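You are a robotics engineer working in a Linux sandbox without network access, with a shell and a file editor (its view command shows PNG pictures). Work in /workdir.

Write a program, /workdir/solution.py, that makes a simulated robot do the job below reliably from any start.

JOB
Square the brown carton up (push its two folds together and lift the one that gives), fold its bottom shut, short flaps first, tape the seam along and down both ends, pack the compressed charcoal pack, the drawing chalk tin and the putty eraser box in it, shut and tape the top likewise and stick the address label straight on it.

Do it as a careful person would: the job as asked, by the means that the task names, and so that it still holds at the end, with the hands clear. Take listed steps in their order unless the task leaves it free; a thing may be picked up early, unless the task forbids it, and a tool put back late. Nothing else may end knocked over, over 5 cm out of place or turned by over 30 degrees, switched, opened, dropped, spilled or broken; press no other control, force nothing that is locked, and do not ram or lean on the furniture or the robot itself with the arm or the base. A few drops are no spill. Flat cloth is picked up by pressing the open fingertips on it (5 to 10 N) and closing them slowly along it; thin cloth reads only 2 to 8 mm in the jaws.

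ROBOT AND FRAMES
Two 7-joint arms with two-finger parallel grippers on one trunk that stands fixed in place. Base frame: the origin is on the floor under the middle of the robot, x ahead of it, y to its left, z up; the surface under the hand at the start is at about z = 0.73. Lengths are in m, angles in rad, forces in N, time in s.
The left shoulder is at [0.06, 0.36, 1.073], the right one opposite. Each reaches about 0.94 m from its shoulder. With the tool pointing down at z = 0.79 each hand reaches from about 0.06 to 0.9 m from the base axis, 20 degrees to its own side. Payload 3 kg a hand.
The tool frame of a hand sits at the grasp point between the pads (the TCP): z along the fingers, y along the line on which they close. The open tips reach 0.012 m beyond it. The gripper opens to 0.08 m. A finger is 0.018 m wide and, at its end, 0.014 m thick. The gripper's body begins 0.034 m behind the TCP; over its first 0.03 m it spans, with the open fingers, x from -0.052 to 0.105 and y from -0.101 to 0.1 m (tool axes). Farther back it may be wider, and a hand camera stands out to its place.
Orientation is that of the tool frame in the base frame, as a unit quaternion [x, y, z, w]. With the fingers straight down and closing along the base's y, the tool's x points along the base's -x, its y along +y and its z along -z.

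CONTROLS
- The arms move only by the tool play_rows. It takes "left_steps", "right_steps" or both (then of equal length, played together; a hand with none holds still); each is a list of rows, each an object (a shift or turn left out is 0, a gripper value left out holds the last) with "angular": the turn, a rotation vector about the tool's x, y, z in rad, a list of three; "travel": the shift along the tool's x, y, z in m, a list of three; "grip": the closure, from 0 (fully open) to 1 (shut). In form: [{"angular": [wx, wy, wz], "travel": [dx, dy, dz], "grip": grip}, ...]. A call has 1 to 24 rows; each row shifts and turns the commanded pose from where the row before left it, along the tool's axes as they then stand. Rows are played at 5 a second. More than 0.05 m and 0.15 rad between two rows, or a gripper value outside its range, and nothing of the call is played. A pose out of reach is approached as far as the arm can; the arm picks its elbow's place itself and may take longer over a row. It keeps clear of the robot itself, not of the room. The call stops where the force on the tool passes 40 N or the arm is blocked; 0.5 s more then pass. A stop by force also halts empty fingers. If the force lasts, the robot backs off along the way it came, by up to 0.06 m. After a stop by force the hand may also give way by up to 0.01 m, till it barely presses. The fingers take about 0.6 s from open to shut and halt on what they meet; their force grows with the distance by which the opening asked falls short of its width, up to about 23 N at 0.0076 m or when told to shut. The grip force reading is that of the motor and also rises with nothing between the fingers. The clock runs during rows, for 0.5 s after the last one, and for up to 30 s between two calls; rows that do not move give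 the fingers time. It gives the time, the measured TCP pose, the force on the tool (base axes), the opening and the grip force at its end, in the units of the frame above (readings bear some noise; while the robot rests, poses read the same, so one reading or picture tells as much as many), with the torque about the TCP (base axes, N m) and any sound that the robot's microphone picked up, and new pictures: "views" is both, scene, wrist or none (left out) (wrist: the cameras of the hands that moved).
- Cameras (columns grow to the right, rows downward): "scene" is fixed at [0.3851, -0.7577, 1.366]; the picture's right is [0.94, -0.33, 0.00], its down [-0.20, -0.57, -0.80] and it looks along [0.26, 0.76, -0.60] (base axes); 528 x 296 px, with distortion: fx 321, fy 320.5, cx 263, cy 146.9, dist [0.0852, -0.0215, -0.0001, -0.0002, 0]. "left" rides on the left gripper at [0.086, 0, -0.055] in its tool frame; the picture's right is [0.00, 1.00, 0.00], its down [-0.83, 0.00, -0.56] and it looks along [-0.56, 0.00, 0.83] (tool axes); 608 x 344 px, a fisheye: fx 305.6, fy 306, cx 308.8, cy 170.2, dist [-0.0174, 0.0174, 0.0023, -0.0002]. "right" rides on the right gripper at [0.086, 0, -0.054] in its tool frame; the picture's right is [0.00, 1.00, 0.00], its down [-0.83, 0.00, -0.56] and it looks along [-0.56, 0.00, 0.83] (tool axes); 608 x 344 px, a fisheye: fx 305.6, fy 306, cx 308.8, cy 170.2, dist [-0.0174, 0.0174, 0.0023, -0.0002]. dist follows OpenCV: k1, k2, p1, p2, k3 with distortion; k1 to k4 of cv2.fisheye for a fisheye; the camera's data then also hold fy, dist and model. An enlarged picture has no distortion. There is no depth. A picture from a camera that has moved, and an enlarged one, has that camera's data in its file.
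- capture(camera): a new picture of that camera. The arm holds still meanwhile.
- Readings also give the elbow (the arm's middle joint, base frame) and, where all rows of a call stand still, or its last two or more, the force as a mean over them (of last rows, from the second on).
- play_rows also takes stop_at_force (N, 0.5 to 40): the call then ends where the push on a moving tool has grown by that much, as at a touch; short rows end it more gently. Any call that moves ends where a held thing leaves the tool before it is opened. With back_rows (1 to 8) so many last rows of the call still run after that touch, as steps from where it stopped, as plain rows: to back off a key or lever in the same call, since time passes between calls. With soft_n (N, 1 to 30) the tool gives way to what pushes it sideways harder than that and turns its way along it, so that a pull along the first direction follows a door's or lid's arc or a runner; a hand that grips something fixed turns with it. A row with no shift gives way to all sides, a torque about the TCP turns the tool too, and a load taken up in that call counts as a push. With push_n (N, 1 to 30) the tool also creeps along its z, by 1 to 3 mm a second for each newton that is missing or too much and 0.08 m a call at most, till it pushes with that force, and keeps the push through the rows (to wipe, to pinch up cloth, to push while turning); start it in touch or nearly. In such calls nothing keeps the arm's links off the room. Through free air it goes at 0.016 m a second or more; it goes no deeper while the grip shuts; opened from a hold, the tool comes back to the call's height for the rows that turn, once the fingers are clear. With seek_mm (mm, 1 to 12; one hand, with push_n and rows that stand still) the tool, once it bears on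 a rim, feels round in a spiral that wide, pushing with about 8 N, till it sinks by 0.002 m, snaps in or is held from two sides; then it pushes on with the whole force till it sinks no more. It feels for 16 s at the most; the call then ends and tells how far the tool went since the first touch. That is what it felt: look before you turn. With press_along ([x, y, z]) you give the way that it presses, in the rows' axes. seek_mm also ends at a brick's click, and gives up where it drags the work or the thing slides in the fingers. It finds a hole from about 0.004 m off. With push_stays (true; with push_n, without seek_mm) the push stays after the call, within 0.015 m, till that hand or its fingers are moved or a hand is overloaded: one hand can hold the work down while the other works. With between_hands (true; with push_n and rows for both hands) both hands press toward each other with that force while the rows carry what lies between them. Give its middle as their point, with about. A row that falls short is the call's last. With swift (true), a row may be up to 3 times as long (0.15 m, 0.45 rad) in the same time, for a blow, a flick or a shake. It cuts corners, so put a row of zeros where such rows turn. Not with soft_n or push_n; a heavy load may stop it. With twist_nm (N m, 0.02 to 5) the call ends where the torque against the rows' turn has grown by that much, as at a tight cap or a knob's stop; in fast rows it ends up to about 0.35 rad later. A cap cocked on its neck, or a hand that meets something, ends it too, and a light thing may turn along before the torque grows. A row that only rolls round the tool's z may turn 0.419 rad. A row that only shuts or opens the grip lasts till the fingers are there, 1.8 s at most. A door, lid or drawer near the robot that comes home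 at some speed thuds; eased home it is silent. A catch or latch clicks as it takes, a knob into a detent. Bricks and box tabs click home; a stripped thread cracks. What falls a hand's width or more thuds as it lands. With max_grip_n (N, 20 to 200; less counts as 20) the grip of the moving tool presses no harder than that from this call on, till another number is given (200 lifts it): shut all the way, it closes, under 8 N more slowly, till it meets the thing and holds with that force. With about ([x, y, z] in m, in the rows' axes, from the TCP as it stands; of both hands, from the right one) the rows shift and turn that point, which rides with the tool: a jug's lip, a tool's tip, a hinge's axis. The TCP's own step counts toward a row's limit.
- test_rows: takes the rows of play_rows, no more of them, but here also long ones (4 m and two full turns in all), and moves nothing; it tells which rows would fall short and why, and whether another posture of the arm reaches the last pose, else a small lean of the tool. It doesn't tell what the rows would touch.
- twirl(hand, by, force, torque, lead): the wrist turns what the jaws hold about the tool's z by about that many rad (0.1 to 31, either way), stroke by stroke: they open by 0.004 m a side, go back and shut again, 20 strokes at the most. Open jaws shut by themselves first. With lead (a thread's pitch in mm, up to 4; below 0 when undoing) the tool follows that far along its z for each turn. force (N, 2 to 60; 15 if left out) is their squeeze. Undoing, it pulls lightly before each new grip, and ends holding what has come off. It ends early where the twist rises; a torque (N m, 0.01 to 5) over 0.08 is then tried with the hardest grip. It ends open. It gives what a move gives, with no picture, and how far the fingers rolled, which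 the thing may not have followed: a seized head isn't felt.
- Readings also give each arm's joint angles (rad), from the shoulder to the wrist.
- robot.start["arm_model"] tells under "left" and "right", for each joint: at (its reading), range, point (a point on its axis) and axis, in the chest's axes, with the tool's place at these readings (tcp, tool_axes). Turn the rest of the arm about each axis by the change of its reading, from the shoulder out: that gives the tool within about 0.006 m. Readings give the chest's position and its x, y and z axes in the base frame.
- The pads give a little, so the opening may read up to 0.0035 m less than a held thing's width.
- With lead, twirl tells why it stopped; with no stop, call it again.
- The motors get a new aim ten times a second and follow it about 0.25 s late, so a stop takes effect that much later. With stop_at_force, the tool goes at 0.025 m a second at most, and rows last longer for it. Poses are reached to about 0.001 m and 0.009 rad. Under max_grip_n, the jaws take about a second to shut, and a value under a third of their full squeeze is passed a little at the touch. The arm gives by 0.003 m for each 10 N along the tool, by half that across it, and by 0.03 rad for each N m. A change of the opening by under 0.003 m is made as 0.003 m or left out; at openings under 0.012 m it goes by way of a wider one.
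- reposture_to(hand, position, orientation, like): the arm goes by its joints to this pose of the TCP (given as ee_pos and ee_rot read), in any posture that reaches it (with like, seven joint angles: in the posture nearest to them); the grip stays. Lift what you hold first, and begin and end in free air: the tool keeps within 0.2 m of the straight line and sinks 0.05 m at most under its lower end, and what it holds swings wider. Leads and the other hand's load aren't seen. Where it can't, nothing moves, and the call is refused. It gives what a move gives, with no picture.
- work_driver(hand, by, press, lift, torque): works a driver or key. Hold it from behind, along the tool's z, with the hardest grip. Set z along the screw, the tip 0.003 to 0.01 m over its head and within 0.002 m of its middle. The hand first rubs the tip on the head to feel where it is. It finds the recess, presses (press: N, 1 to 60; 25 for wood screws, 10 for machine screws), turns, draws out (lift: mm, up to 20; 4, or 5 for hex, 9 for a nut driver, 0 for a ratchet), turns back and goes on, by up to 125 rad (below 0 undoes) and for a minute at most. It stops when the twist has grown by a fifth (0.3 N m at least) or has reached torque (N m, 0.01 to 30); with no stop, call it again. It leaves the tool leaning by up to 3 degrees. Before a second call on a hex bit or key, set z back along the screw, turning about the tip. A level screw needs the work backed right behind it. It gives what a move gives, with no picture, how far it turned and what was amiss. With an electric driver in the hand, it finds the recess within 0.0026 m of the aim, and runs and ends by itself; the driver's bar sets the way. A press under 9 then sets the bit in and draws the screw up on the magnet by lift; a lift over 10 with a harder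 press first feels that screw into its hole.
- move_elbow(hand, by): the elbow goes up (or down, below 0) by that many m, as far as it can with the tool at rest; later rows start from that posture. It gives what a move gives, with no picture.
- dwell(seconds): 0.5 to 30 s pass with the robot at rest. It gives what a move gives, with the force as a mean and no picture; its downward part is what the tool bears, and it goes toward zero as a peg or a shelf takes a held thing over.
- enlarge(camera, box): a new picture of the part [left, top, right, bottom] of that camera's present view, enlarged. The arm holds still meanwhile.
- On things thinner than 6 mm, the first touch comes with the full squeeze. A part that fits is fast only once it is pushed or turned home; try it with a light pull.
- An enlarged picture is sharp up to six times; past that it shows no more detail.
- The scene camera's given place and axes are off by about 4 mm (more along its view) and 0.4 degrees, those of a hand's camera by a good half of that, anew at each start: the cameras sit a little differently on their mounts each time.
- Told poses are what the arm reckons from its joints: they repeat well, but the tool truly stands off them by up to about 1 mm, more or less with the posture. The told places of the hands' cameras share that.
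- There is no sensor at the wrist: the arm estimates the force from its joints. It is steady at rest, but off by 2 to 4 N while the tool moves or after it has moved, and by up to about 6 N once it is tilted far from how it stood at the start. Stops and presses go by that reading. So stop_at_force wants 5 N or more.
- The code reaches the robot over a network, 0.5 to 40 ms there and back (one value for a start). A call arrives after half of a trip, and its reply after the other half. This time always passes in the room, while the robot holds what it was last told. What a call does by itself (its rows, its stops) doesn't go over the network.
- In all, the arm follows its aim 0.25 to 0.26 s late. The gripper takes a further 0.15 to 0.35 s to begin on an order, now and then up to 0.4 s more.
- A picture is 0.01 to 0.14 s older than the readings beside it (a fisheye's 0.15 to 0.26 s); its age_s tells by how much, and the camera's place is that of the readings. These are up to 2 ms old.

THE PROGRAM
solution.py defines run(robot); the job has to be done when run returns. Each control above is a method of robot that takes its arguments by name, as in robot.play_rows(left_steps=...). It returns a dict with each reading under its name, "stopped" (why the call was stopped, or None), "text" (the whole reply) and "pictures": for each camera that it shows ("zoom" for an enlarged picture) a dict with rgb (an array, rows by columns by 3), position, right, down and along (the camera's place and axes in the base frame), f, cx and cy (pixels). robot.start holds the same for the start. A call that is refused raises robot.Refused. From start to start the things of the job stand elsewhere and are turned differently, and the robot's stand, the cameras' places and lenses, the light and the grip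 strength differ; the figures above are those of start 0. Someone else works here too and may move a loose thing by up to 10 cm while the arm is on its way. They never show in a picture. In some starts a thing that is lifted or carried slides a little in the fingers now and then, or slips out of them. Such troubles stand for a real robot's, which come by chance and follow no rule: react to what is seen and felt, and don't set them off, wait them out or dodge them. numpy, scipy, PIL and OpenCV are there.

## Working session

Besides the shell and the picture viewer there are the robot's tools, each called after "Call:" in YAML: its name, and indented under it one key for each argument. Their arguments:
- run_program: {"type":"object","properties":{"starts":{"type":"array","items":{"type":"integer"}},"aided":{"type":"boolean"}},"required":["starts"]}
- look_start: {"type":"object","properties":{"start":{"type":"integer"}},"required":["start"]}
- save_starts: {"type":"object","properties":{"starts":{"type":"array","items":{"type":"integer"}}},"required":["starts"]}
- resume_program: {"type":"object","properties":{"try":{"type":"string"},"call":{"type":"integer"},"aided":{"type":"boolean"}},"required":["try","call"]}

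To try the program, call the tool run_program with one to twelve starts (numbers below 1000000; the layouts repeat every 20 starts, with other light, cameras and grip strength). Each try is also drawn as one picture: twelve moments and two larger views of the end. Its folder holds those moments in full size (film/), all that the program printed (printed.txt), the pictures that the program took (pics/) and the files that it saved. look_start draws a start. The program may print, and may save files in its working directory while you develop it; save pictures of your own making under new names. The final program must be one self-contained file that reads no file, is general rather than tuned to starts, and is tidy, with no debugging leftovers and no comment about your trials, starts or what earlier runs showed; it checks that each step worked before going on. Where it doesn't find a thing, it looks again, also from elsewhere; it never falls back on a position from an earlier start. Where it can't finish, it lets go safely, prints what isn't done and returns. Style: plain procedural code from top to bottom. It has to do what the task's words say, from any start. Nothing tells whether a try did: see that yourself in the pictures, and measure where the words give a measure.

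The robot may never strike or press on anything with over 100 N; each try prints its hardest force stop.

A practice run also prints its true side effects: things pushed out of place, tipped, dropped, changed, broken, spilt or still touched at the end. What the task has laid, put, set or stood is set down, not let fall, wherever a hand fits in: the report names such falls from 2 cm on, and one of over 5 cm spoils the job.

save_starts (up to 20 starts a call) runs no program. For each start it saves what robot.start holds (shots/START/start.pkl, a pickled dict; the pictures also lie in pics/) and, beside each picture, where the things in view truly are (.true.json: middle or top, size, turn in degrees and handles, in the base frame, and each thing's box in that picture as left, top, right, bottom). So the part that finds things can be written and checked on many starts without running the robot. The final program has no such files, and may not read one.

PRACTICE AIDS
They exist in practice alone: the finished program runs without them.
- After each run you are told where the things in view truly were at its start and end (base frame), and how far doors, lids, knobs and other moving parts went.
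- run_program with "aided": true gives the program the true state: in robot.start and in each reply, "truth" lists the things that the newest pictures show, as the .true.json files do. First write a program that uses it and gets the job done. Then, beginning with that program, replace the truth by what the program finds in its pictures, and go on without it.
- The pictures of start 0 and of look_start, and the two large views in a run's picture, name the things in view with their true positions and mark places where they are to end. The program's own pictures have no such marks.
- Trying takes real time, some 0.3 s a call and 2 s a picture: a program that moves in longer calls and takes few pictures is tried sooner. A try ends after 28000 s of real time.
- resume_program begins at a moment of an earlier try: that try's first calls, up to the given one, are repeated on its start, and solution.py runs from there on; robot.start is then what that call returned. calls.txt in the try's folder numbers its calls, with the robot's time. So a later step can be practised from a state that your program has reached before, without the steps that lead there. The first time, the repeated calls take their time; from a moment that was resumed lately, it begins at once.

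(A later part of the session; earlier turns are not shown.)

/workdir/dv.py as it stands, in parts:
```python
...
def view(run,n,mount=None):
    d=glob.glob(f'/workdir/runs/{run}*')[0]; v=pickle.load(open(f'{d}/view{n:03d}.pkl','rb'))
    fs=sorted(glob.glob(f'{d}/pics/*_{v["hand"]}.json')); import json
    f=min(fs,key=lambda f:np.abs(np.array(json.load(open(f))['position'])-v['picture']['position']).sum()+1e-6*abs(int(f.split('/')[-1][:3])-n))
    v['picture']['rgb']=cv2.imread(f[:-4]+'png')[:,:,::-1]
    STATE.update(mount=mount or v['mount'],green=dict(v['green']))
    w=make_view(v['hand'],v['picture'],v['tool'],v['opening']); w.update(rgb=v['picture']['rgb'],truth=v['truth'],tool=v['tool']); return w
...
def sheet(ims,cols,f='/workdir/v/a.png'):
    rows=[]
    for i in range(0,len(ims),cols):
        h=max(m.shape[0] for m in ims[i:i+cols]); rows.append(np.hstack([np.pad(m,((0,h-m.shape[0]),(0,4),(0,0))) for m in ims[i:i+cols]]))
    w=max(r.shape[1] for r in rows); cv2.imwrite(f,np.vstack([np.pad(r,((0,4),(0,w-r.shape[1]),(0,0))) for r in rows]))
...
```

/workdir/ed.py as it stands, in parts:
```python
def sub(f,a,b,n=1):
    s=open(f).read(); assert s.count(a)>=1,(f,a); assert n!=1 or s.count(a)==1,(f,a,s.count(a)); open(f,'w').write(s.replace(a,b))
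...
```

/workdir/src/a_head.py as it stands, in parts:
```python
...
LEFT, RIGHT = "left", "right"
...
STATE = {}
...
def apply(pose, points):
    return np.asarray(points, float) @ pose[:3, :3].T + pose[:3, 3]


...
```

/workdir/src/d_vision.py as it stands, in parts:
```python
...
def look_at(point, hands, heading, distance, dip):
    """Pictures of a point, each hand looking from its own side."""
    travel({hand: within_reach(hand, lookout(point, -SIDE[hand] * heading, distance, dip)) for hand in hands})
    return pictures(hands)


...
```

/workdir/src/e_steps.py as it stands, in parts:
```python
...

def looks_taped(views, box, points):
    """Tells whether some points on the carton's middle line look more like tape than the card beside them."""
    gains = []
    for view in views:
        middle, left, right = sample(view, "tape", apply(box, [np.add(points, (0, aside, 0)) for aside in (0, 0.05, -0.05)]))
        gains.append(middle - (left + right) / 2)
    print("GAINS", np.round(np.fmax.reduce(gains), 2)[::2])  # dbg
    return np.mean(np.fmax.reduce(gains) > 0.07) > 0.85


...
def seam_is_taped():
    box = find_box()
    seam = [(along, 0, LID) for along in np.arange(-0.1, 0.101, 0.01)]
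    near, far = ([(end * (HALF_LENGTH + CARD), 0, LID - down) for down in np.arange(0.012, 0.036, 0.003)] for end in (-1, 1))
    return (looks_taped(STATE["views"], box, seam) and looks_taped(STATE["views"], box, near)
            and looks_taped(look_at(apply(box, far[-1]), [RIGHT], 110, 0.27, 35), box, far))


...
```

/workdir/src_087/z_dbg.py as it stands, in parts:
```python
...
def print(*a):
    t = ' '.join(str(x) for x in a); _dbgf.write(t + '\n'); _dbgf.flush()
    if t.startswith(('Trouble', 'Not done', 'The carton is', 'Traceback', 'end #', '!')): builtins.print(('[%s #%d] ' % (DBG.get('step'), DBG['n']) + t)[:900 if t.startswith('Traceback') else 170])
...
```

```bash
cd /workdir && cat t28.py; cat dv.py; cat ed.py; cat lg; cat mk.py; ls runs | tail -40; du -sh runs; df -h /workdir | tail -1
```

```text
exec(open('dv.py').read())
import re
def gains(views, box, points):
    g=[]
    for view in views:
        middle, left, right = sample(view, "tape", apply(box, [np.add(points, (0, aside, 0)) for aside in (0, 0.05, -0.05)]))
        g.append(middle - (left + right) / 2)
    g=np.fmax.reduce(g); return '%.2f(%.2f %.2f)'%(np.mean(g>0.07),np.nanmin(g),np.nanmax(g))
seam = [(along, 0, LID) for along in np.arange(-0.1, 0.101, 0.01)]
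near, far = ([(end * (HALF_LENGTH + CARD), 0, LID - down) for down in np.arange(0.012, 0.036, 0.003)] for end in (-1, 1))
for r in sys.argv[1:]:
    d=glob.glob(f'runs/{r}*')[0]
    txt=open(d+'/dbg.txt').read().split('\n'); L=open(d+'/log.txt').read().split('\n')
    ns=[int(l.split()[0]) for l in L if ' capt ' in l]
    last=None; k=0; out={}
    for l in txt:
        m=re.match(r'  fit (\d+) brown (stan|upri) q\S+ \((\S+) (\S+) (\S+)\)',l)
        if m: last=m; k=0
        if l.startswith(('GAINS','SHARES')): k+=1; out[last[1]]=(last,k)
    o=list(out.values()); o=o[:2]+o[2:][-2:]
    for m,k in o:
        box=placed(float(m[3]),float(m[4]),TABLE+(ON_FLAPS if m[2]=='stan' else ON_BOTTOM),float(m[5])); n=int(m[1])
        vs=[view(r,n),view(r,n+1)]
        print(r,n,m[2],'seam',gains(vs,box,seam),'near',gains(vs,box,near),'far',gains([view(r,min(x for x in ns if x>n+1))],box,far) if k==3 else '')
import glob,pickle,sys,time
for f in ('a_head','b_shapes','c_robot','d_vision'): exec(open(f'/workdir/src/{f}.py').read())
np.set_printoptions(precision=4,suppress=True,linewidth=170)
def view(run,n,mount=None):
    d=glob.glob(f'/workdir/runs/{run}*')[0]; v=pickle.load(open(f'{d}/view{n:03d}.pkl','rb'))
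    fs=sorted(glob.glob(f'{d}/pics/*_{v["hand"]}.json')); import json
    f=min(fs,key=lambda f:np.abs(np.array(json.load(open(f))['position'])-v['picture']['position']).sum()+1e-6*abs(int(f.split('/')[-1][:3])-n))
    v['picture']['rgb']=cv2.imread(f[:-4]+'png')[:,:,::-1]
    STATE.update(mount=mount or v['mount'],green=dict(v['green']))
    w=make_view(v['hand'],v['picture'],v['tool'],v['opening']); w.update(rgb=v['picture']['rgb'],truth=v['truth'],tool=v['tool']); return w
def overlay(v,faces,z=1,crop=False,colour=None):
    im=np.ascontiguousarray(v['rgb'][:,:,::-1]) if colour is None else np.dstack([(np.nan_to_num(colour_map(v,colour),nan=0.4)*255).astype(np.uint8)]*3)
    im=cv2.resize(im,None,fx=z,fy=z,interpolation=cv2.INTER_CUBIC)
    e,s,o=outline(faces,v); P=(project(v,on_edges(faces,e,s))+0.5)*z-0.5
    for u in P: cv2.circle(im,tuple(int(round(a)) for a in u),1,(255,255,0),-1)
    if crop: a=np.maximum(P.min(0)-25,0).astype(int); b=(P.max(0)+25).astype(int); im=im[a[1]:b[1],a[0]:b[0]]
    return im
def sheet(ims,cols,f='/workdir/v/a.png'):
    rows=[]
    for i in range(0,len(ims),cols):
        h=max(m.shape[0] for m in ims[i:i+cols]); rows.append(np.hstack([np.pad(m,((0,h-m.shape[0]),(0,4),(0,0))) for m in ims[i:i+cols]]))
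    w=max(r.shape[1] for r in rows); cv2.imwrite(f,np.vstack([np.pad(r,((0,4),(0,w-r.shape[1]),(0,0))) for r in rows]))
def load(s):
    import json,cam
    T={}
    for f in sorted(glob.glob(f'/workdir/shots/{s}/pics/*.true.json')):
        t=json.load(open(f)); t=t['things'] if isinstance(t,dict) else t
        T.update({a['name']:a for a in t})
    st=cam.load(f'/workdir/shots/{s}/start.pkl'); STATE.update(mount={h:np.eye(4) for h in HANDS},green={}); V={}
    for h in HANDS:
        P=shift(*st[h+'_ee_pos']); P[:3,:3]=Rotation.from_quat(st[h+'_ee_rot']).as_matrix()
        V[h]=make_view(h,st['pictures'][h],P,st[h+'_opening']); V[h]['rgb']=st['pictures'][h]['rgb']
    return T,V
FULL={'charcoal pack':'compressed charcoal pack','chalk tin':'drawing chalk tin','eraser box':'putty eraser box'}
def rect(v,P):
    u=project(v,P).astype(np.float32); return cv2.remap(np.ascontiguousarray(v['rgb'][:,:,::-1]),u[...,0],u[...,1],cv2.INTER_CUBIC)
def wall(v,box,end):
    ys,zs=np.meshgrid(np.arange(0.06,-0.06,-0.0005),np.arange(0.005,-0.1,-0.0005))
    im=rect(v,apply(box,np.stack([0*ys+end*(HALF_LENGTH+CARD),ys,LID+zs],-1))); im=np.clip(im*(150/im.mean()),0,255).astype(np.uint8)
    for k in range(0,10): cv2.line(im,(0,10+20*k),(8,10+20*k),(255,255,255),1)
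    return im
def sub(f,a,b,n=1):
    s=open(f).read(); assert s.count(a)>=1,(f,a); assert n!=1 or s.count(a)==1,(f,a,s.count(a)); open(f,'w').write(s.replace(a,b))
def cut(f,a,b,new):
    s=open(f).read(); assert s.count(a)==1,(a,s.count(a)); i=s.index(a); j=s.index(b,i+1); open(f,'w').write(s[:i]+new+s[j:])
A,B,C,D,S=('/workdir/src/%s.py'%n for n in ('a_head','b_shapes','c_robot','d_vision','e_steps'))
#!/bin/sh
# lg <try> <from> <to> [pattern]: compact log
awk -v a=$2 -v b=$3 '$1>=a && $1<=b' /workdir/runs/$1*/log.txt | grep -v ' capt ' | grep -E "${4:-.}" | sed 's/E\[[^]]*\]//g; s/<[a-z<][^|]*//; s/; the commanded pose.*//; s/, /,/g; s/  */ /g; s/ play / /; s/stops so far: [0-9]*//' | cut -c1-250
#!/usr/bin/env python3
# mk.py final | mk.py [last] | mk.py resume <try> <first> [last]
import sys,glob,base64
src=''.join(open(f'/workdir/src/{f}.py').read() for f in ('a_head','b_shapes','c_robot','d_vision','e_steps'))
a=sys.argv[1:]
if a[:1]==['final']: src=''.join(l for l in src.splitlines(True) if not l.rstrip().endswith('# dbg'))
if a[:1]!=['final']:
    first,last,call,res=0,99,0,None
    if a[:1]==['resume']:
        first=int(a[2]); f=glob.glob(f'/workdir/runs/{a[1]}*/state_{first:02d}_*.pkl'); assert len(f)==1,f; f=f[0]
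        call=int(f[:-4].split('_')[-1]); res=base64.b64encode(open(f,'rb').read()).decode(); last=int(a[3]) if a[3:] else 99
        print('resume',f.split('/')[-2],'call',call)
    elif a: last=int(a[0])
    src+=f'\n\nFIRST,LAST,FIRST_CALL,RESYNC,RESUME={first},{last},{call},False,{res!r}\n'+open('/workdir/src/z_dbg.py').read()
open('/workdir/solution.py','w').write(src); compile(src,'solution.py','exec')
087_start22
087_start23
087_start26
087_start27
087_start31
087_start32
087_start37
087_start39
088_start40
088_start41
088_start52
088_start53
088_start54
088_start55
091_start52
092_start52
093_start52
094_start52
095_start52
096_start66
096_start70
096_start72
096_start75
097_start75
098_start75
099_start1008
099_start1015
099_start1030
099_start36
099_start66
099_start75
100_start1030
101_start1030
102_start1030
103_start101
103_start103
103_start104
103_start36
103_start72
103_start75
2.2G	runs
/dev/vda        252G  3.8G   78G   5% /
```

```bash
cd /workdir && ./lg 103_start104 286 304 | cut -c1-330; ls runs/103_start104/pics | sed -n '1,200p' | tr '\n' ' ' | cut -c1-2500
```

```text
286 t519 set_jaws:415| R[0.6905,-0.4988,0.8288] F[-1.7,0.2,0.4] o0.0499 | fbf=90 ftf=2 lbf=90 lw=88 rbf=92 c[0.629,-0.25,0.856] y4 t90 | 
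287 t522 turn_gun_over:1125| R[0.6902,-0.5766,0.8593] F[0.3,0.9,-4.2] o0.0499 | bbf=90 fbf=90 ftf=2 lbf=90 lw=88 rbf=92 c[0.629,-0.25,0.856] y4 t90 | 
288 t527 travel:486| R[0.5671,-0.5824,0.8317] F[0.2,1.1,-3.7] o0.0499 | bbf=90 fbf=90 ftf=2 lbf=90 lw=88 c[0.629,-0.25,0.856] y4 t90 | 
289 t528 turn_gun_over:1127| R[0.5674,-0.5832,0.8158] F[0.2,-0.6,4.7] o0.0499 | bbf=90 fbf=90 ftf=2 lbf=90 lw=88 c[0.629,-0.25,0.856] y4 t90 | 
290 t530 set_jaws:415| R[0.5676,-0.5832,0.8155] F[-1.0,0.0,-0.4] o0.0800 | bbf=90 fbf=90 ftf=2 lbf=90 lw=88 c[0.629,-0.25,0.856] y4 t90 | 
291 t532 turn_gun_over:1130| R[0.5119,-0.5925,0.8561] F[3.0,0.8,-0.9] o0.0800 | bbf=90 fbf=90 ftf=2 lbf=90 lw=88 c[0.629,-0.25,0.856] y4 t90 | 
292 t534 straighten:466| R[0.5114,-0.5914,1.0608] F[0.6,0.6,-2.4] o0.0800 | bbf=90 fbf=90 lbf=90 lw=88 rbf=92 c[0.629,-0.25,0.856] y4 t90 | 
293 t538 repo straighten:469| R[0.5117,-0.5912,1.0614] F[0.6,0.9,0.6] o0.0800 | bbf=90 fbf=90 lbf=90 lw=88 rbf=92 c[0.629,-0.25,0.856] y4 t90 | 
294 t542 travel:486| R[0.4961,-0.6154,1.0572] F[0.8,0.1,-1.5] o0.0800 | bbf=90 fbf=90 lbf=90 lw=88 rbf=92 c[0.629,-0.25,0.856] y4 t90 | 
296 t545 travel:486| R[0.6027,-0.5821,0.8264] F[-0.2,-0.1,-0.8] o0.0499 | bbf=90 fbf=90 ftf=2 lbf=90 lw=88 c[0.629,-0.25,0.856] y4 t90 | 
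297 t547 slide_gun:1104| R[0.6038,-0.5853,0.7968] F[-5.2,2.0,14.1] o0.0496 | bbf=90 fbf=90 ftf=2 lbf=90 lw=88 c[0.629,-0.25,0.856] y4 t90 | 
298 t550 slide_gun:1105| R[0.6078,-0.5821,0.7969] F[-0.5,0.5,0.7] o0.0499 | bbf=90 fbf=90 ftf=2 lbf=90 lw=88 c[0.629,-0.25,0.856] y4 t90 | ,the hardest at 40 N stopped in row 12 (right hand): the force on the tool passed its limit at 40 N (the readin
299 t551 let_go:1509| L[0.4781,0.161,1.1399] F[0.6,-0.5,0.1] o0.0641 R[0.6068,-0.5825,0.8359] F[-1.2,-0.1,0.2] o0.0499 | bbf=90 fbf=90 ftf=2 lbf=90 lw=88 rbf=92 c[0.629,-0.25,0.856] y4 t90 | ,the hardest at 40 N
300 t552 repo straighten:469| L[0.4804,0.1602,1.1001] F[0.5,-0.6,0.3] o0.0641 | bbf=90 fbf=90 ftf=2 lbf=90 lw=88 c[0.629,-0.25,0.856] y4 t90 | ,the hardest at 40 N
301 t555 travel:486| L[0.4799,0.1599,1.1] F[0.4,-0.6,-0.8] o0.0641 R[0.4794,-0.5802,1.099] F[0.6,0.7,-0.6] o0.0499 | bbf=90 fbf=90 lbf=90 lw=88 rbf=92 c[0.629,-0.25,0.856] y4 t90 | ,the hardest at 40 N
302 t558 travel:486| L[0.4757,-0.0181,1.1681] F[0.3,0.1,0.1] o0.0641 R[0.4761,-0.3201,1.1686] F[-0.3,-0.8,-0.3] o0.0499 | bbf=90 fbf=90 ftf=2 lbf=90 lw=88 rbf=92 c[0.629,-0.25,0.856] y4 t90 | ,the hardest at 40 N
000_left.json 000_left.png 000_right.json 000_right.png 000_scene.json 000_scene.png 002_left.json 002_left.png 003_right.json 003_right.png 007_left.json 007_left.png 008_right.json 008_right.png 011_left.json 011_left.png 012_right.json 012_right.png 019_right.json 019_right.png 024_right.json 024_right.png 036_left.json 036_left.png 037_right.json 037_right.png 051_left.json 051_left.png 052_right.json 052_right.png 077_left.json 077_left.png 078_right.json 078_right.png 082_left.json 082_left.png 083_right.json 083_right.png 099_left.json 099_left.png 100_right.json 100_right.png 103_left.json 103_left.png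 104_right.json 104_right.png 126_left.json 126_left.png 127_right.json 127_right.png 130_left.json 130_left.png 131_right.json 131_right.png 144_left.json 144_left.png 145_right.json 145_right.png 154_left.json 154_left.png 155_right.json 155_right.png 157_left.json 157_left.png 158_right.json 158_right.png 162_right.json 162_right.png 167_right.json 167_right.png 171_right.json 171_right.png 177_right.json 177_right.png 212_left.json 212_left.png 213_right.json 213_right.png 215_right.json 215_right.png 222_left.json 222_left.png 223_right.json 223_right.png 225_right.json 225_right.png 229_right.json 229_right.png 234_right.json 234_right.png 238_right.json 238_right.png 243_right.json 243_right.png 279_left.json 279_left.png 280_right.json 280_right.png 282_right.json 282_right.png 288_left.json 288_left.png 289_right.json 289_right.png 291_right.json 291_right.png 295_right.json 295_right.png 299_right.json 299_right.png 303_right.json 303_right.png 316_left.json 316_left.png 317_right.json 317_right.png 319_right.json 319_right.png 324_right.json 324_right.png 326_right.json 326_right.png 339_right.json 339_right.png 348_left.json 348_left.png 349_right.json 349_right.png 351_right.json 351_right.png 355_right.json 355_right.png 360_right.json 360_right.png 365_right.json 365_right.png 369_right.json 369_right.png 374_right.json 374_right.png 388_left.json 388_left.png 389_right.json 389_right.png 391_right.json 391_right.png 395_right.json 395_right.png 399_right.json 399_right.png 404_right.json 404_right.png 409_right.json 409_right.png 
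```

```bash
cd /workdir && python3 - <<'E'
exec(open('dv.py').read())
import glob
ims=[view('103_start104',n)['rgb'][:,:,::-1] for n in sorted(int(f[-7:-4]) for f in glob.glob('runs/103_start104/view*.pkl')) if 280<=n<=315]
print(sorted(int(f[-7:-4]) for f in glob.glob('runs/103_start104/view*.pkl')))
sheet(ims[:6],2)
E
grep -n "298\b" runs/103_start104/calls.txt | head; grep -E "^(298|297) " runs/103_start104/log.txt; sed -n '/fit 295/,/fit 31/p' runs/103_start104/dbg.txt | cut -c1-200 | head -30
```

```text
[2, 3, 6, 7, 9, 10, 15, 19, 29, 30, 40, 41, 60, 61, 64, 65, 78, 79, 82, 83, 101, 102, 105, 106, 117, 118, 125, 126, 128, 129, 133, 137, 141, 146, 177, 178, 180, 186, 187, 189, 193, 197, 201, 206, 239, 240, 242, 247, 248, 250, 254, 258, 262, 274, 275, 277, 281, 283, 295, 303, 304, 306, 310, 315, 319, 323, 328, 341, 342, 344, 348, 352, 356, 361]
164:164 298.5 s play_rows
298:298 550.1 s play_rows
297 t547 play slide_gun:1104<ready_gun:1143 | R[0.6038, -0.5853, 0.7968] F[-5.2, 2.0, 14.1] o0.0496 E[ 0.26 -0.5   1.29] | bbf=90 fbf=90 ftf=2 lbf=90 lw=88 c[0.629, -0.25, 0.856] y4 t90 | 
298 t550 play slide_gun:1105<ready_gun:1143 | R[0.6078, -0.5821, 0.7969] F[-0.5, 0.5, 0.7] o0.0499 E[ 0.27 -0.48  1.29] | bbf=90 fbf=90 ftf=2 lbf=90 lw=88 c[0.629, -0.25, 0.856] y4 t90 | stops so far: 1, the hardest at 40 N stopped in row 12 (right hand): the force on the tool passed its limit at 40 N (the readings are from after the stop); the commanded pose is now the measured one
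  fit 295 red gun_ q0.98 (0.594 -0.584 100.7) err 0.2 2.7 -0.3 
   #298 slide_gun:1105 stops so far: 1, the hardest at 40 N stopped in row 12 (right hand): the force on the tool passed its limit at 40 N (the readings are from after the stop); the 
Trouble: stopped in row 12 (right hand): the force on the tool passed its limit at 40 N (the readings are from after the stop); the commanded pose is now the measured one
   #299 let_go:1509 stops so far: 1, the hardest at 40 N
   #300 straighten:469 stops so far: 1, the hardest at 40 N
   #301 travel:486 stops so far: 1, the hardest at 40 N
   #302 travel:486 stops so far: 1, the hardest at 40 N
  fit 303 brown stan q0.93 (0.628 -0.167 3.3) [ 88  89 107 105  90] err 0.2 0.8 -0.7 bbf=90 fbf=90 ftf=2 lbf=90 lw=88 rbf=92
GAINS [0.58 0.6  0.6  0.62 0.64 0.62 0.67 0.68 0.63 0.64 0.58]
GAINS [0.44 0.38 0.4  0.33]
   #305 travel:486 stops so far: 1, the hardest at 40 N
GAINS [-0.11 -0.13 -0.11 -0.12]
   #307 straighten:469 stops so far: 1, the hardest at 40 N
   #308 travel:486 stops so far: 1, the hardest at 40 N
   #309 travel:486 stops so far: 1, the hardest at 40 N
  fit 310 red gun_ q0.98 (0.602 -0.578 91.6) err 0.5 2.7 -0.4 
```

View /workdir/v/a.png

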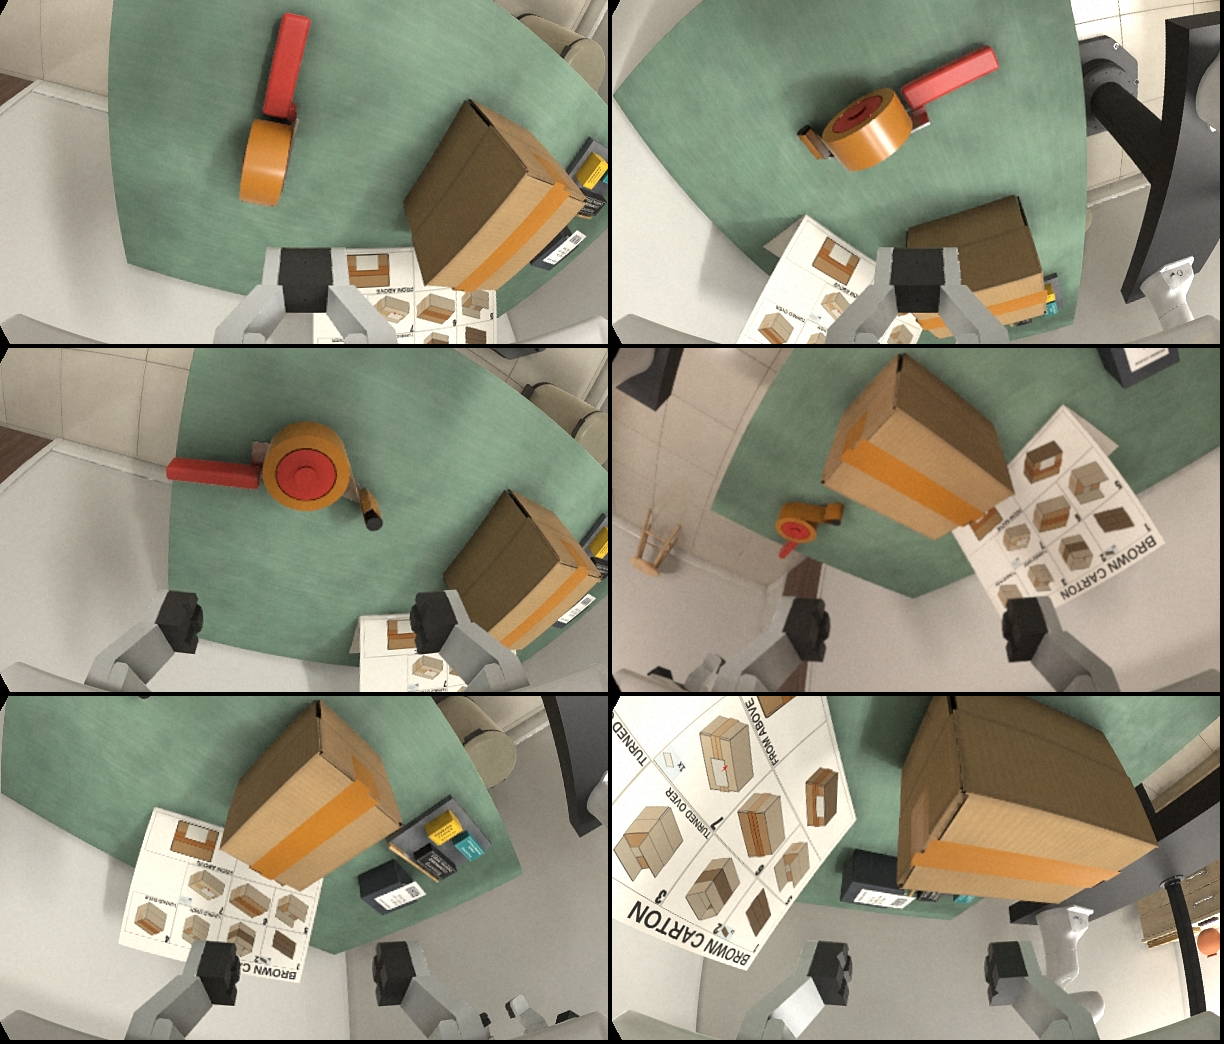

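```bash
cd /workdir && ./lg 103_start104 310 320 | cut -c1-200; grep -h "slide_gun" runs/*/log.txt | grep -v travel | cut -c1-130 | head -40; python3 t28.py 103_start104 103_start75 103_start72 103_start36 103_start101 103_start103
```

```text
311 t572 travel:486| R[0.6118,-0.5789,0.8256] F[-0.2,-0.1,-0.2] o0.0499 | bbf=90 fbf=90 ftf=2 lbf=90 lw=88 c[0.629,-0.25,0.856] y4 t90 | ,the hardest at 40 N
312 t574 slide_gun:1104| R[0.6114,-0.5794,0.7968] F[-1.9,-0.4,12.9] o0.0499 | bbf=90 fbf=90 ftf=2 lbf=90 lw=88 c[0.629,-0.25,0.856] y4 t90 | ,the hardest at 40 N
313 t579 slide_gun:1105| R[0.5996,-0.5865,0.836] F[0.0,0.1,-1.1] o0.0499 | bbf=90 fbf=90 ftf=2 lbf=90 lw=88 c[0.629,-0.25,0.856] y4 t90 | ,the hardest at 40 N
314 t584 travel:486| R[0.4956,-0.6143,1.0576] F[1.1,1.0,-0.5] o0.0499 | bbf=90 fbf=90 lbf=90 lw=88 rbf=92 c[0.629,-0.25,0.856] y4 t90 | ,the hardest at 40 N
316 t587 travel:486| L[0.5697,-0.1706,0.9795] F[1.7,-1.3,0.0] o0.0641 | bbf=90 fbf=90 ftf=2 lbf=90 lw=88 rbf=92 c[0.629,-0.25,0.856] y4 t90 | ,the hardest at 40 N
317 t589 run_gun:1211| L[0.5711,-0.1711,0.9186] F[1.3,-1.2,8.4] o0.0641 | bbf=90 fbf=90 ftf=2 lbf=90 lw=88 rbf=92 c[0.629,-0.251,0.856] y4 t90 | ,the hardest at 40 N
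318 t592 travel:486| R[0.5855,-0.6542,0.9279] F[0.0,-0.1,0.0] o0.0560 | bbf=90 fbf=90 ftf=2 lbf=90 lw=88 rbf=92 c[0.629,-0.251,0.856] y4 t90 | ,the hardest at 40 N
320 t594 take_gun:854| R[0.5853,-0.6537,0.8145] F[-0.3,1.6,-0.1] o0.0560 | bbf=90 fbf=90 ftf=2 lbf=90 lw=88 rbf=92 c[0.629,-0.251,0.856] y4 t90 | ,the hardest at 40 N
203 t388 play slide_gun:1006<g:1498 | R[0.898, -0.4066, 0.8029] F[-0.4, 0.1, 13.1] o0.0510 E[ 0.38 -0.37  1.13] | bbf=53 fbf=67 rb
204 t393 play slide_gun:1007<g:1498 | R[0.7709, -0.6638, 0.8019] F[3.6, -2.6, 13.3] o0.0510 E[ 0.33 -0.5   1.2 ] | bbf=53 fbf=53 r
205 t398 play slide_gun:1007<g:1498 | R[0.6527, -0.6732, 0.7995] F[-1.1, -0.2, 16.8] o0.0510 E[ 0.33 -0.44  1.24] | bbf=53 fbf=53 
206 t400 play slide_gun:1007<g:1498 | R[0.6506, -0.6721, 0.8366] F[0.8, -0.4, 1.0] o0.0509 E[ 0.31 -0.43  1.26] | bbf=53 fbf=53 rb
395 t735 play slide_gun:1059<ready_gun:1098 | R[0.6751, -0.563, 0.7963] F[-2.2, -0.5, 12.8] o0.0498 E[ 0.31 -0.46  1.26] | btf=53 
396 t740 play slide_gun:1060<ready_gun:1098 | R[0.6997, -0.5577, 0.8195] F[1.8, -1.0, -1.7] o0.0500 E[ 0.29 -0.5   1.25] | btf=53 
397 t741 play slide_gun:1060<ready_gun:1098 | R[0.6993, -0.5574, 0.8347] F[2.1, -2.2, -0.8] o0.0500 E[ 0.29 -0.5   1.26] | btf=53 
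297 t547 play slide_gun:1104<ready_gun:1143 | R[0.6038, -0.5853, 0.7968] F[-5.2, 2.0, 14.1] o0.0496 E[ 0.26 -0.5   1.29] | bbf=90 
298 t550 play slide_gun:1105<ready_gun:1143 | R[0.6078, -0.5821, 0.7969] F[-0.5, 0.5, 0.7] o0.0499 E[ 0.27 -0.48  1.29] | bbf=90 f
312 t574 play slide_gun:1104<ready_gun:1143 | R[0.6114, -0.5794, 0.7968] F[-1.9, -0.4, 12.9] o0.0499 E[ 0.28 -0.45  1.29] | bbf=90
313 t579 play slide_gun:1105<ready_gun:1143 | R[0.5996, -0.5865, 0.836] F[0.0, 0.1, -1.1] o0.0499 E[ 0.28 -0.4   1.31] | bbf=90 fb
103_start104 128 stan seam 1.00(0.41 1.30) near 0.00(-0.02 0.00) far 
103_start104 177 stan seam 1.00(0.45 0.55) near 1.00(0.35 0.53) far 1.00(0.18 0.21)
103_start104 303 stan seam 1.00(0.45 0.56) near 1.00(0.31 0.48) far 1.00(0.19 0.22)
103_start104 341 stan seam 1.00(0.46 0.57) near 1.00(0.31 0.48) far 1.00(0.19 0.23)
103_start75 123 stan seam 1.00(0.55 1.52) near 0.12(0.03 0.07) far 
103_start75 170 stan seam 1.00(0.53 0.68) near 1.00(0.40 0.62) far 0.00(-0.04 0.02)
103_start75 300 stan seam 1.00(0.52 0.66) near 1.00(0.39 0.63) far 1.00(0.18 0.21)
103_start75 352 stan seam 1.00(0.52 0.67) near 1.00(0.40 0.60) far 1.00(0.18 0.21)
103_start72 130 stan seam 1.00(0.58 1.30) near 0.00(0.04 0.06) far 
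103_start72 181 stan seam 1.00(0.53 0.59) near 1.00(0.39 0.51) far 1.00(0.16 0.19)
103_start72 312 stan seam 1.00(0.52 0.59) near 1.00(0.39 0.50) far 1.00(0.15 0.18)
103_start72 366 stan seam 1.00(0.52 0.59) near 1.00(0.40 0.52) far 1.00(0.14 0.15)
103_start36 124 stan seam 1.00(0.58 1.36) near 0.00(0.02 0.04) far 
103_start36 153 stan seam 1.00(0.60 1.31) near 0.00(0.03 0.06) far 
103_start36 337 stan seam 1.00(0.48 0.58) near 1.00(0.37 0.57) far 1.00(0.15 0.20)
103_start36 393 stan seam 1.00(0.48 0.60) near 1.00(0.40 0.62) far 1.00(0.16 0.19)
103_start101 127 stan seam 1.00(0.63 1.23) near 0.00(0.01 0.04) far 
103_start101 158 stan seam 1.00(0.64 1.18) near 0.00(0.01 0.03) far 
103_start101 360 stan seam 1.00(0.52 0.56) near 1.00(0.36 0.55) far 1.00(0.15 0.18)
103_start101 413 stan seam 1.00(0.52 0.57) near 1.00(0.38 0.53) far 1.00(0.13 0.16)
103_start103 126 stan seam 1.00(0.56 1.36) near 0.25(0.05 0.09) far 
103_start103 174 stan seam 1.00(0.54 0.57) near 1.00(0.39 0.42) far 1.00(0.16 0.25)
103_start103 302 stan seam 1.00(0.54 0.58) near 1.00(0.40 0.46) far 1.00(0.15 0.21)
103_start103 350 stan seam 1.00(0.54 0.58) near 1.00(0.41 0.45) far 1.00(0.15 0.20)
```

```bash
cd /workdir && grep -h -B1 -E "^(GAINS|SHARES)" runs/{087,088,096,099,103}_*/dbg.txt | grep "fit" | sed -E 's/.*(stan|upri) (q[0-9.]+) \([^)]*\) (\[[^]]*\]).*/\1 \2 \3/' | sort | awk '{printf "%s; ", $0}' | fold -w 220
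```

```text
stan q0.75 [87 56 52 88 88]; stan q0.79 [90 87 96 72 90]; stan q0.83 [ 88  88 107  84  90]; stan q0.83 [ 88 114  78  90  90]; stan q0.83 [ 90  87 103  86  90]; stan q0.84 [ 90  87 101  86  90]; stan q0.85 [ 87 109  81  8
6  90]; stan q0.85 [ 90  87 100  86  90]; stan q0.85 [88 53 56 88 88]; stan q0.85 [88 55 56 88 88]; stan q0.85 [89 52 57 86 88]; stan q0.85 [90 87 95 80 90]; stan q0.85 [90 87 99 83 90]; stan q0.86 [ 88 114  78  90  90];
 stan q0.86 [89 54 56 88 88]; stan q0.87 [ 88  52  55 142  88]; stan q0.87 [ 88 125  77 134  90]; stan q0.87 [ 88 128  95 119  90]; stan q0.87 [ 90  87  97 109  90]; stan q0.87 [87 56 54 88 88]; stan q0.87 [88 55 53 88 8
8]; stan q0.87 [89 53 53 88 88]; stan q0.87 [89 55 55 88 88]; stan q0.87 [90 54 55 88 88]; stan q0.88 [ 88 115  77  90  90]; stan q0.88 [ 88 125  77 134  90]; stan q0.88 [88 53 52 88 88]; stan q0.88 [88 94 84 89 90]; sta
n q0.88 [89 57 53 88 88]; stan q0.89 [ 88 125 120 121  90]; stan q0.89 [87 56 53 88 88]; stan q0.89 [87 88 96 77 90]; stan q0.89 [89 58 53 88 88]; stan q0.89 [89 88 86 90 90]; stan q0.90 [ 87 127  99 121  90]; stan q0.90
 [ 88 107  79  86  90]; stan q0.90 [ 88 119  77  90  90]; stan q0.90 [ 88 125 120 121  90]; stan q0.90 [ 88 128  96 119  90]; stan q0.90 [ 88 128  99 119  90]; stan q0.90 [88 87 95 64 90]; stan q0.90 [88 88 92 55 90]; st
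an q0.91 [ 89  83  98 107  90]; stan q0.91 [88 57 53 88 88]; stan q0.91 [88 88 85 90 90]; stan q0.92 [ 87  99  97 109  90]; stan q0.92 [ 87 127  98 121  90]; stan q0.92 [88 53 53 88 88]; stan q0.92 [88 54 53 88 88]; stan
 q0.92 [88 54 54 84 88]; stan q0.92 [88 56 53 88 88]; stan q0.92 [88 87 97 87 90]; stan q0.92 [88 97 77 88 90]; stan q0.93 [ 88  88 117 105  90]; stan q0.93 [ 88  89 107 105  90]; stan q0.93 [ 89  91  97 105  90]; stan q
0.93 [88 52 53 88 88]; stan q0.93 [88 52 54 88 88]; stan q0.93 [88 53 53 88 88]; stan q0.93 [88 95 88 89 90]; stan q0.94 [88 87 93 85 90]; stan q0.94 [88 87 99 84 90]; stan q0.94 [88 88 99 82 90]; stan q0.94 [88 89 86 90
 90]; stan q0.95 [ 88  88 102  88  90]; stan q0.95 [87 88 85 90 90]; stan q0.95 [88 54 53 88 88]; stan q0.95 [88 87 90 83 90]; stan q0.95 [88 88 86 90 90]; stan q0.95 [88 88 99 88 90]; stan q0.95 [88 94 86 90 90]; stan q
0.95 [88 95 86 91 90]; stan q0.95 [88 96 88 91 90]; stan q0.96 [ 88 115  88  84  90]; stan q0.96 [ 88 116  88  84  90]; stan q0.96 [ 88 117  86  84  90]; stan q0.96 [88 87 85 90 90]; stan q0.96 [88 87 86 90 90]; stan q0.
96 [88 87 91 84 90]; stan q0.96 [88 96 87 92 90]; stan q0.97 [88 87 85 90 90]; stan q0.97 [88 87 91 83 90]; stan q0.97 [88 88 92 85 90]; stan q0.97 [88 89 86 90 90]; stan q0.97 [88 95 86 84 90]; stan q0.98 [87 88 86 90 9
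0]; upri q0.92 [92 53 56 88 88]; upri q0.93 [92 94 88 97 90]; upri q0.93 [93 54 57 88 88]; upri q0.94 [ 92  93  87 102  90]; upri q0.94 [91 56 55 88 88]; upri q0.94 [93 53 55 88 88]; upri q0.95 [92 89 87 90 90]; upri q0.
96 [92 53 53 88 88]; upri q0.97 [90 54 53 88 88]; upri q0.97 [92 85 92 90 90]; upri q0.98 [90 54 53 88 88]; upri q0.98 [90 55 53 88 88]; upri q0.98 [90 87 87 90 90]; upri q0.98 [91 86 87 90 90]; upri q0.98 [92 53 53 88 8
8]; upri q0.98 [92 53 53 88 88]; upri q0.98 [92 53 53 88 88]; upri q0.98 [92 53 54 88 88]; upri q0.98 [92 85 87 90 90]; upri q0.98 [92 85 87 90 90]; upri q0.98 [92 85 88 90 90]; upri q0.98 [93 52 54 88 88]; upri q0.98 [9
3 85 87 90 90]; upri q0.98 [93 85 87 90 90]; upri q0.99 [91 86 87 90 90]; upri q0.99 [92 52 53 88 88]; upri q0.99 [92 53 55 88 88]; upri q0.99 [92 54 53 88 88]; upri q0.99 [92 86 87 90 90]; upri q0.99 [92 86 87 90 90]; u
pri q0.99 [93 52 54 88 88]; upri q0.99 [93 53 54 88 88]; upri q0.99 [93 53 54 88 88]; grep: runs/088_*/dbg.txt: No such file or directory
grep: runs/096_*/dbg.txt: No such file or directory
```

```bash
cd /workdir && python3 - <<'E'
from ed import *
sub(S,'''def looks_taped(views, box, points):
    """Tells whether some points on the carton's middle line look more like tape than the card beside them."""''','''def looks_taped(views, box, points, least):
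    """Tells whether some points on the carton's middle line look by that much more like tape than the card beside them."""''')
sub(S,"np.fmax.reduce(gains) > 0.07) > 0.85","np.fmax.reduce(gains) > least) > 0.85")
sub(S,'''    return (looks_taped(STATE["views"], box, seam) and looks_taped(STATE["views"], box, near)
            and looks_taped(look_at(apply(box, far[-1]), [RIGHT], 110, 0.27, 35), box, far))''','''    return (min(STATE["flaps"][:2]) > 68 and all(looks_taped(STATE["views"], box, part, 0.22) for part in (seam, near))
            and looks_taped(look_at(apply(box, far[-1]), [RIGHT], 110, 0.27, 35), box, far, 0.07))''')
E
python3 mk.py
```

```text
(no output)
```

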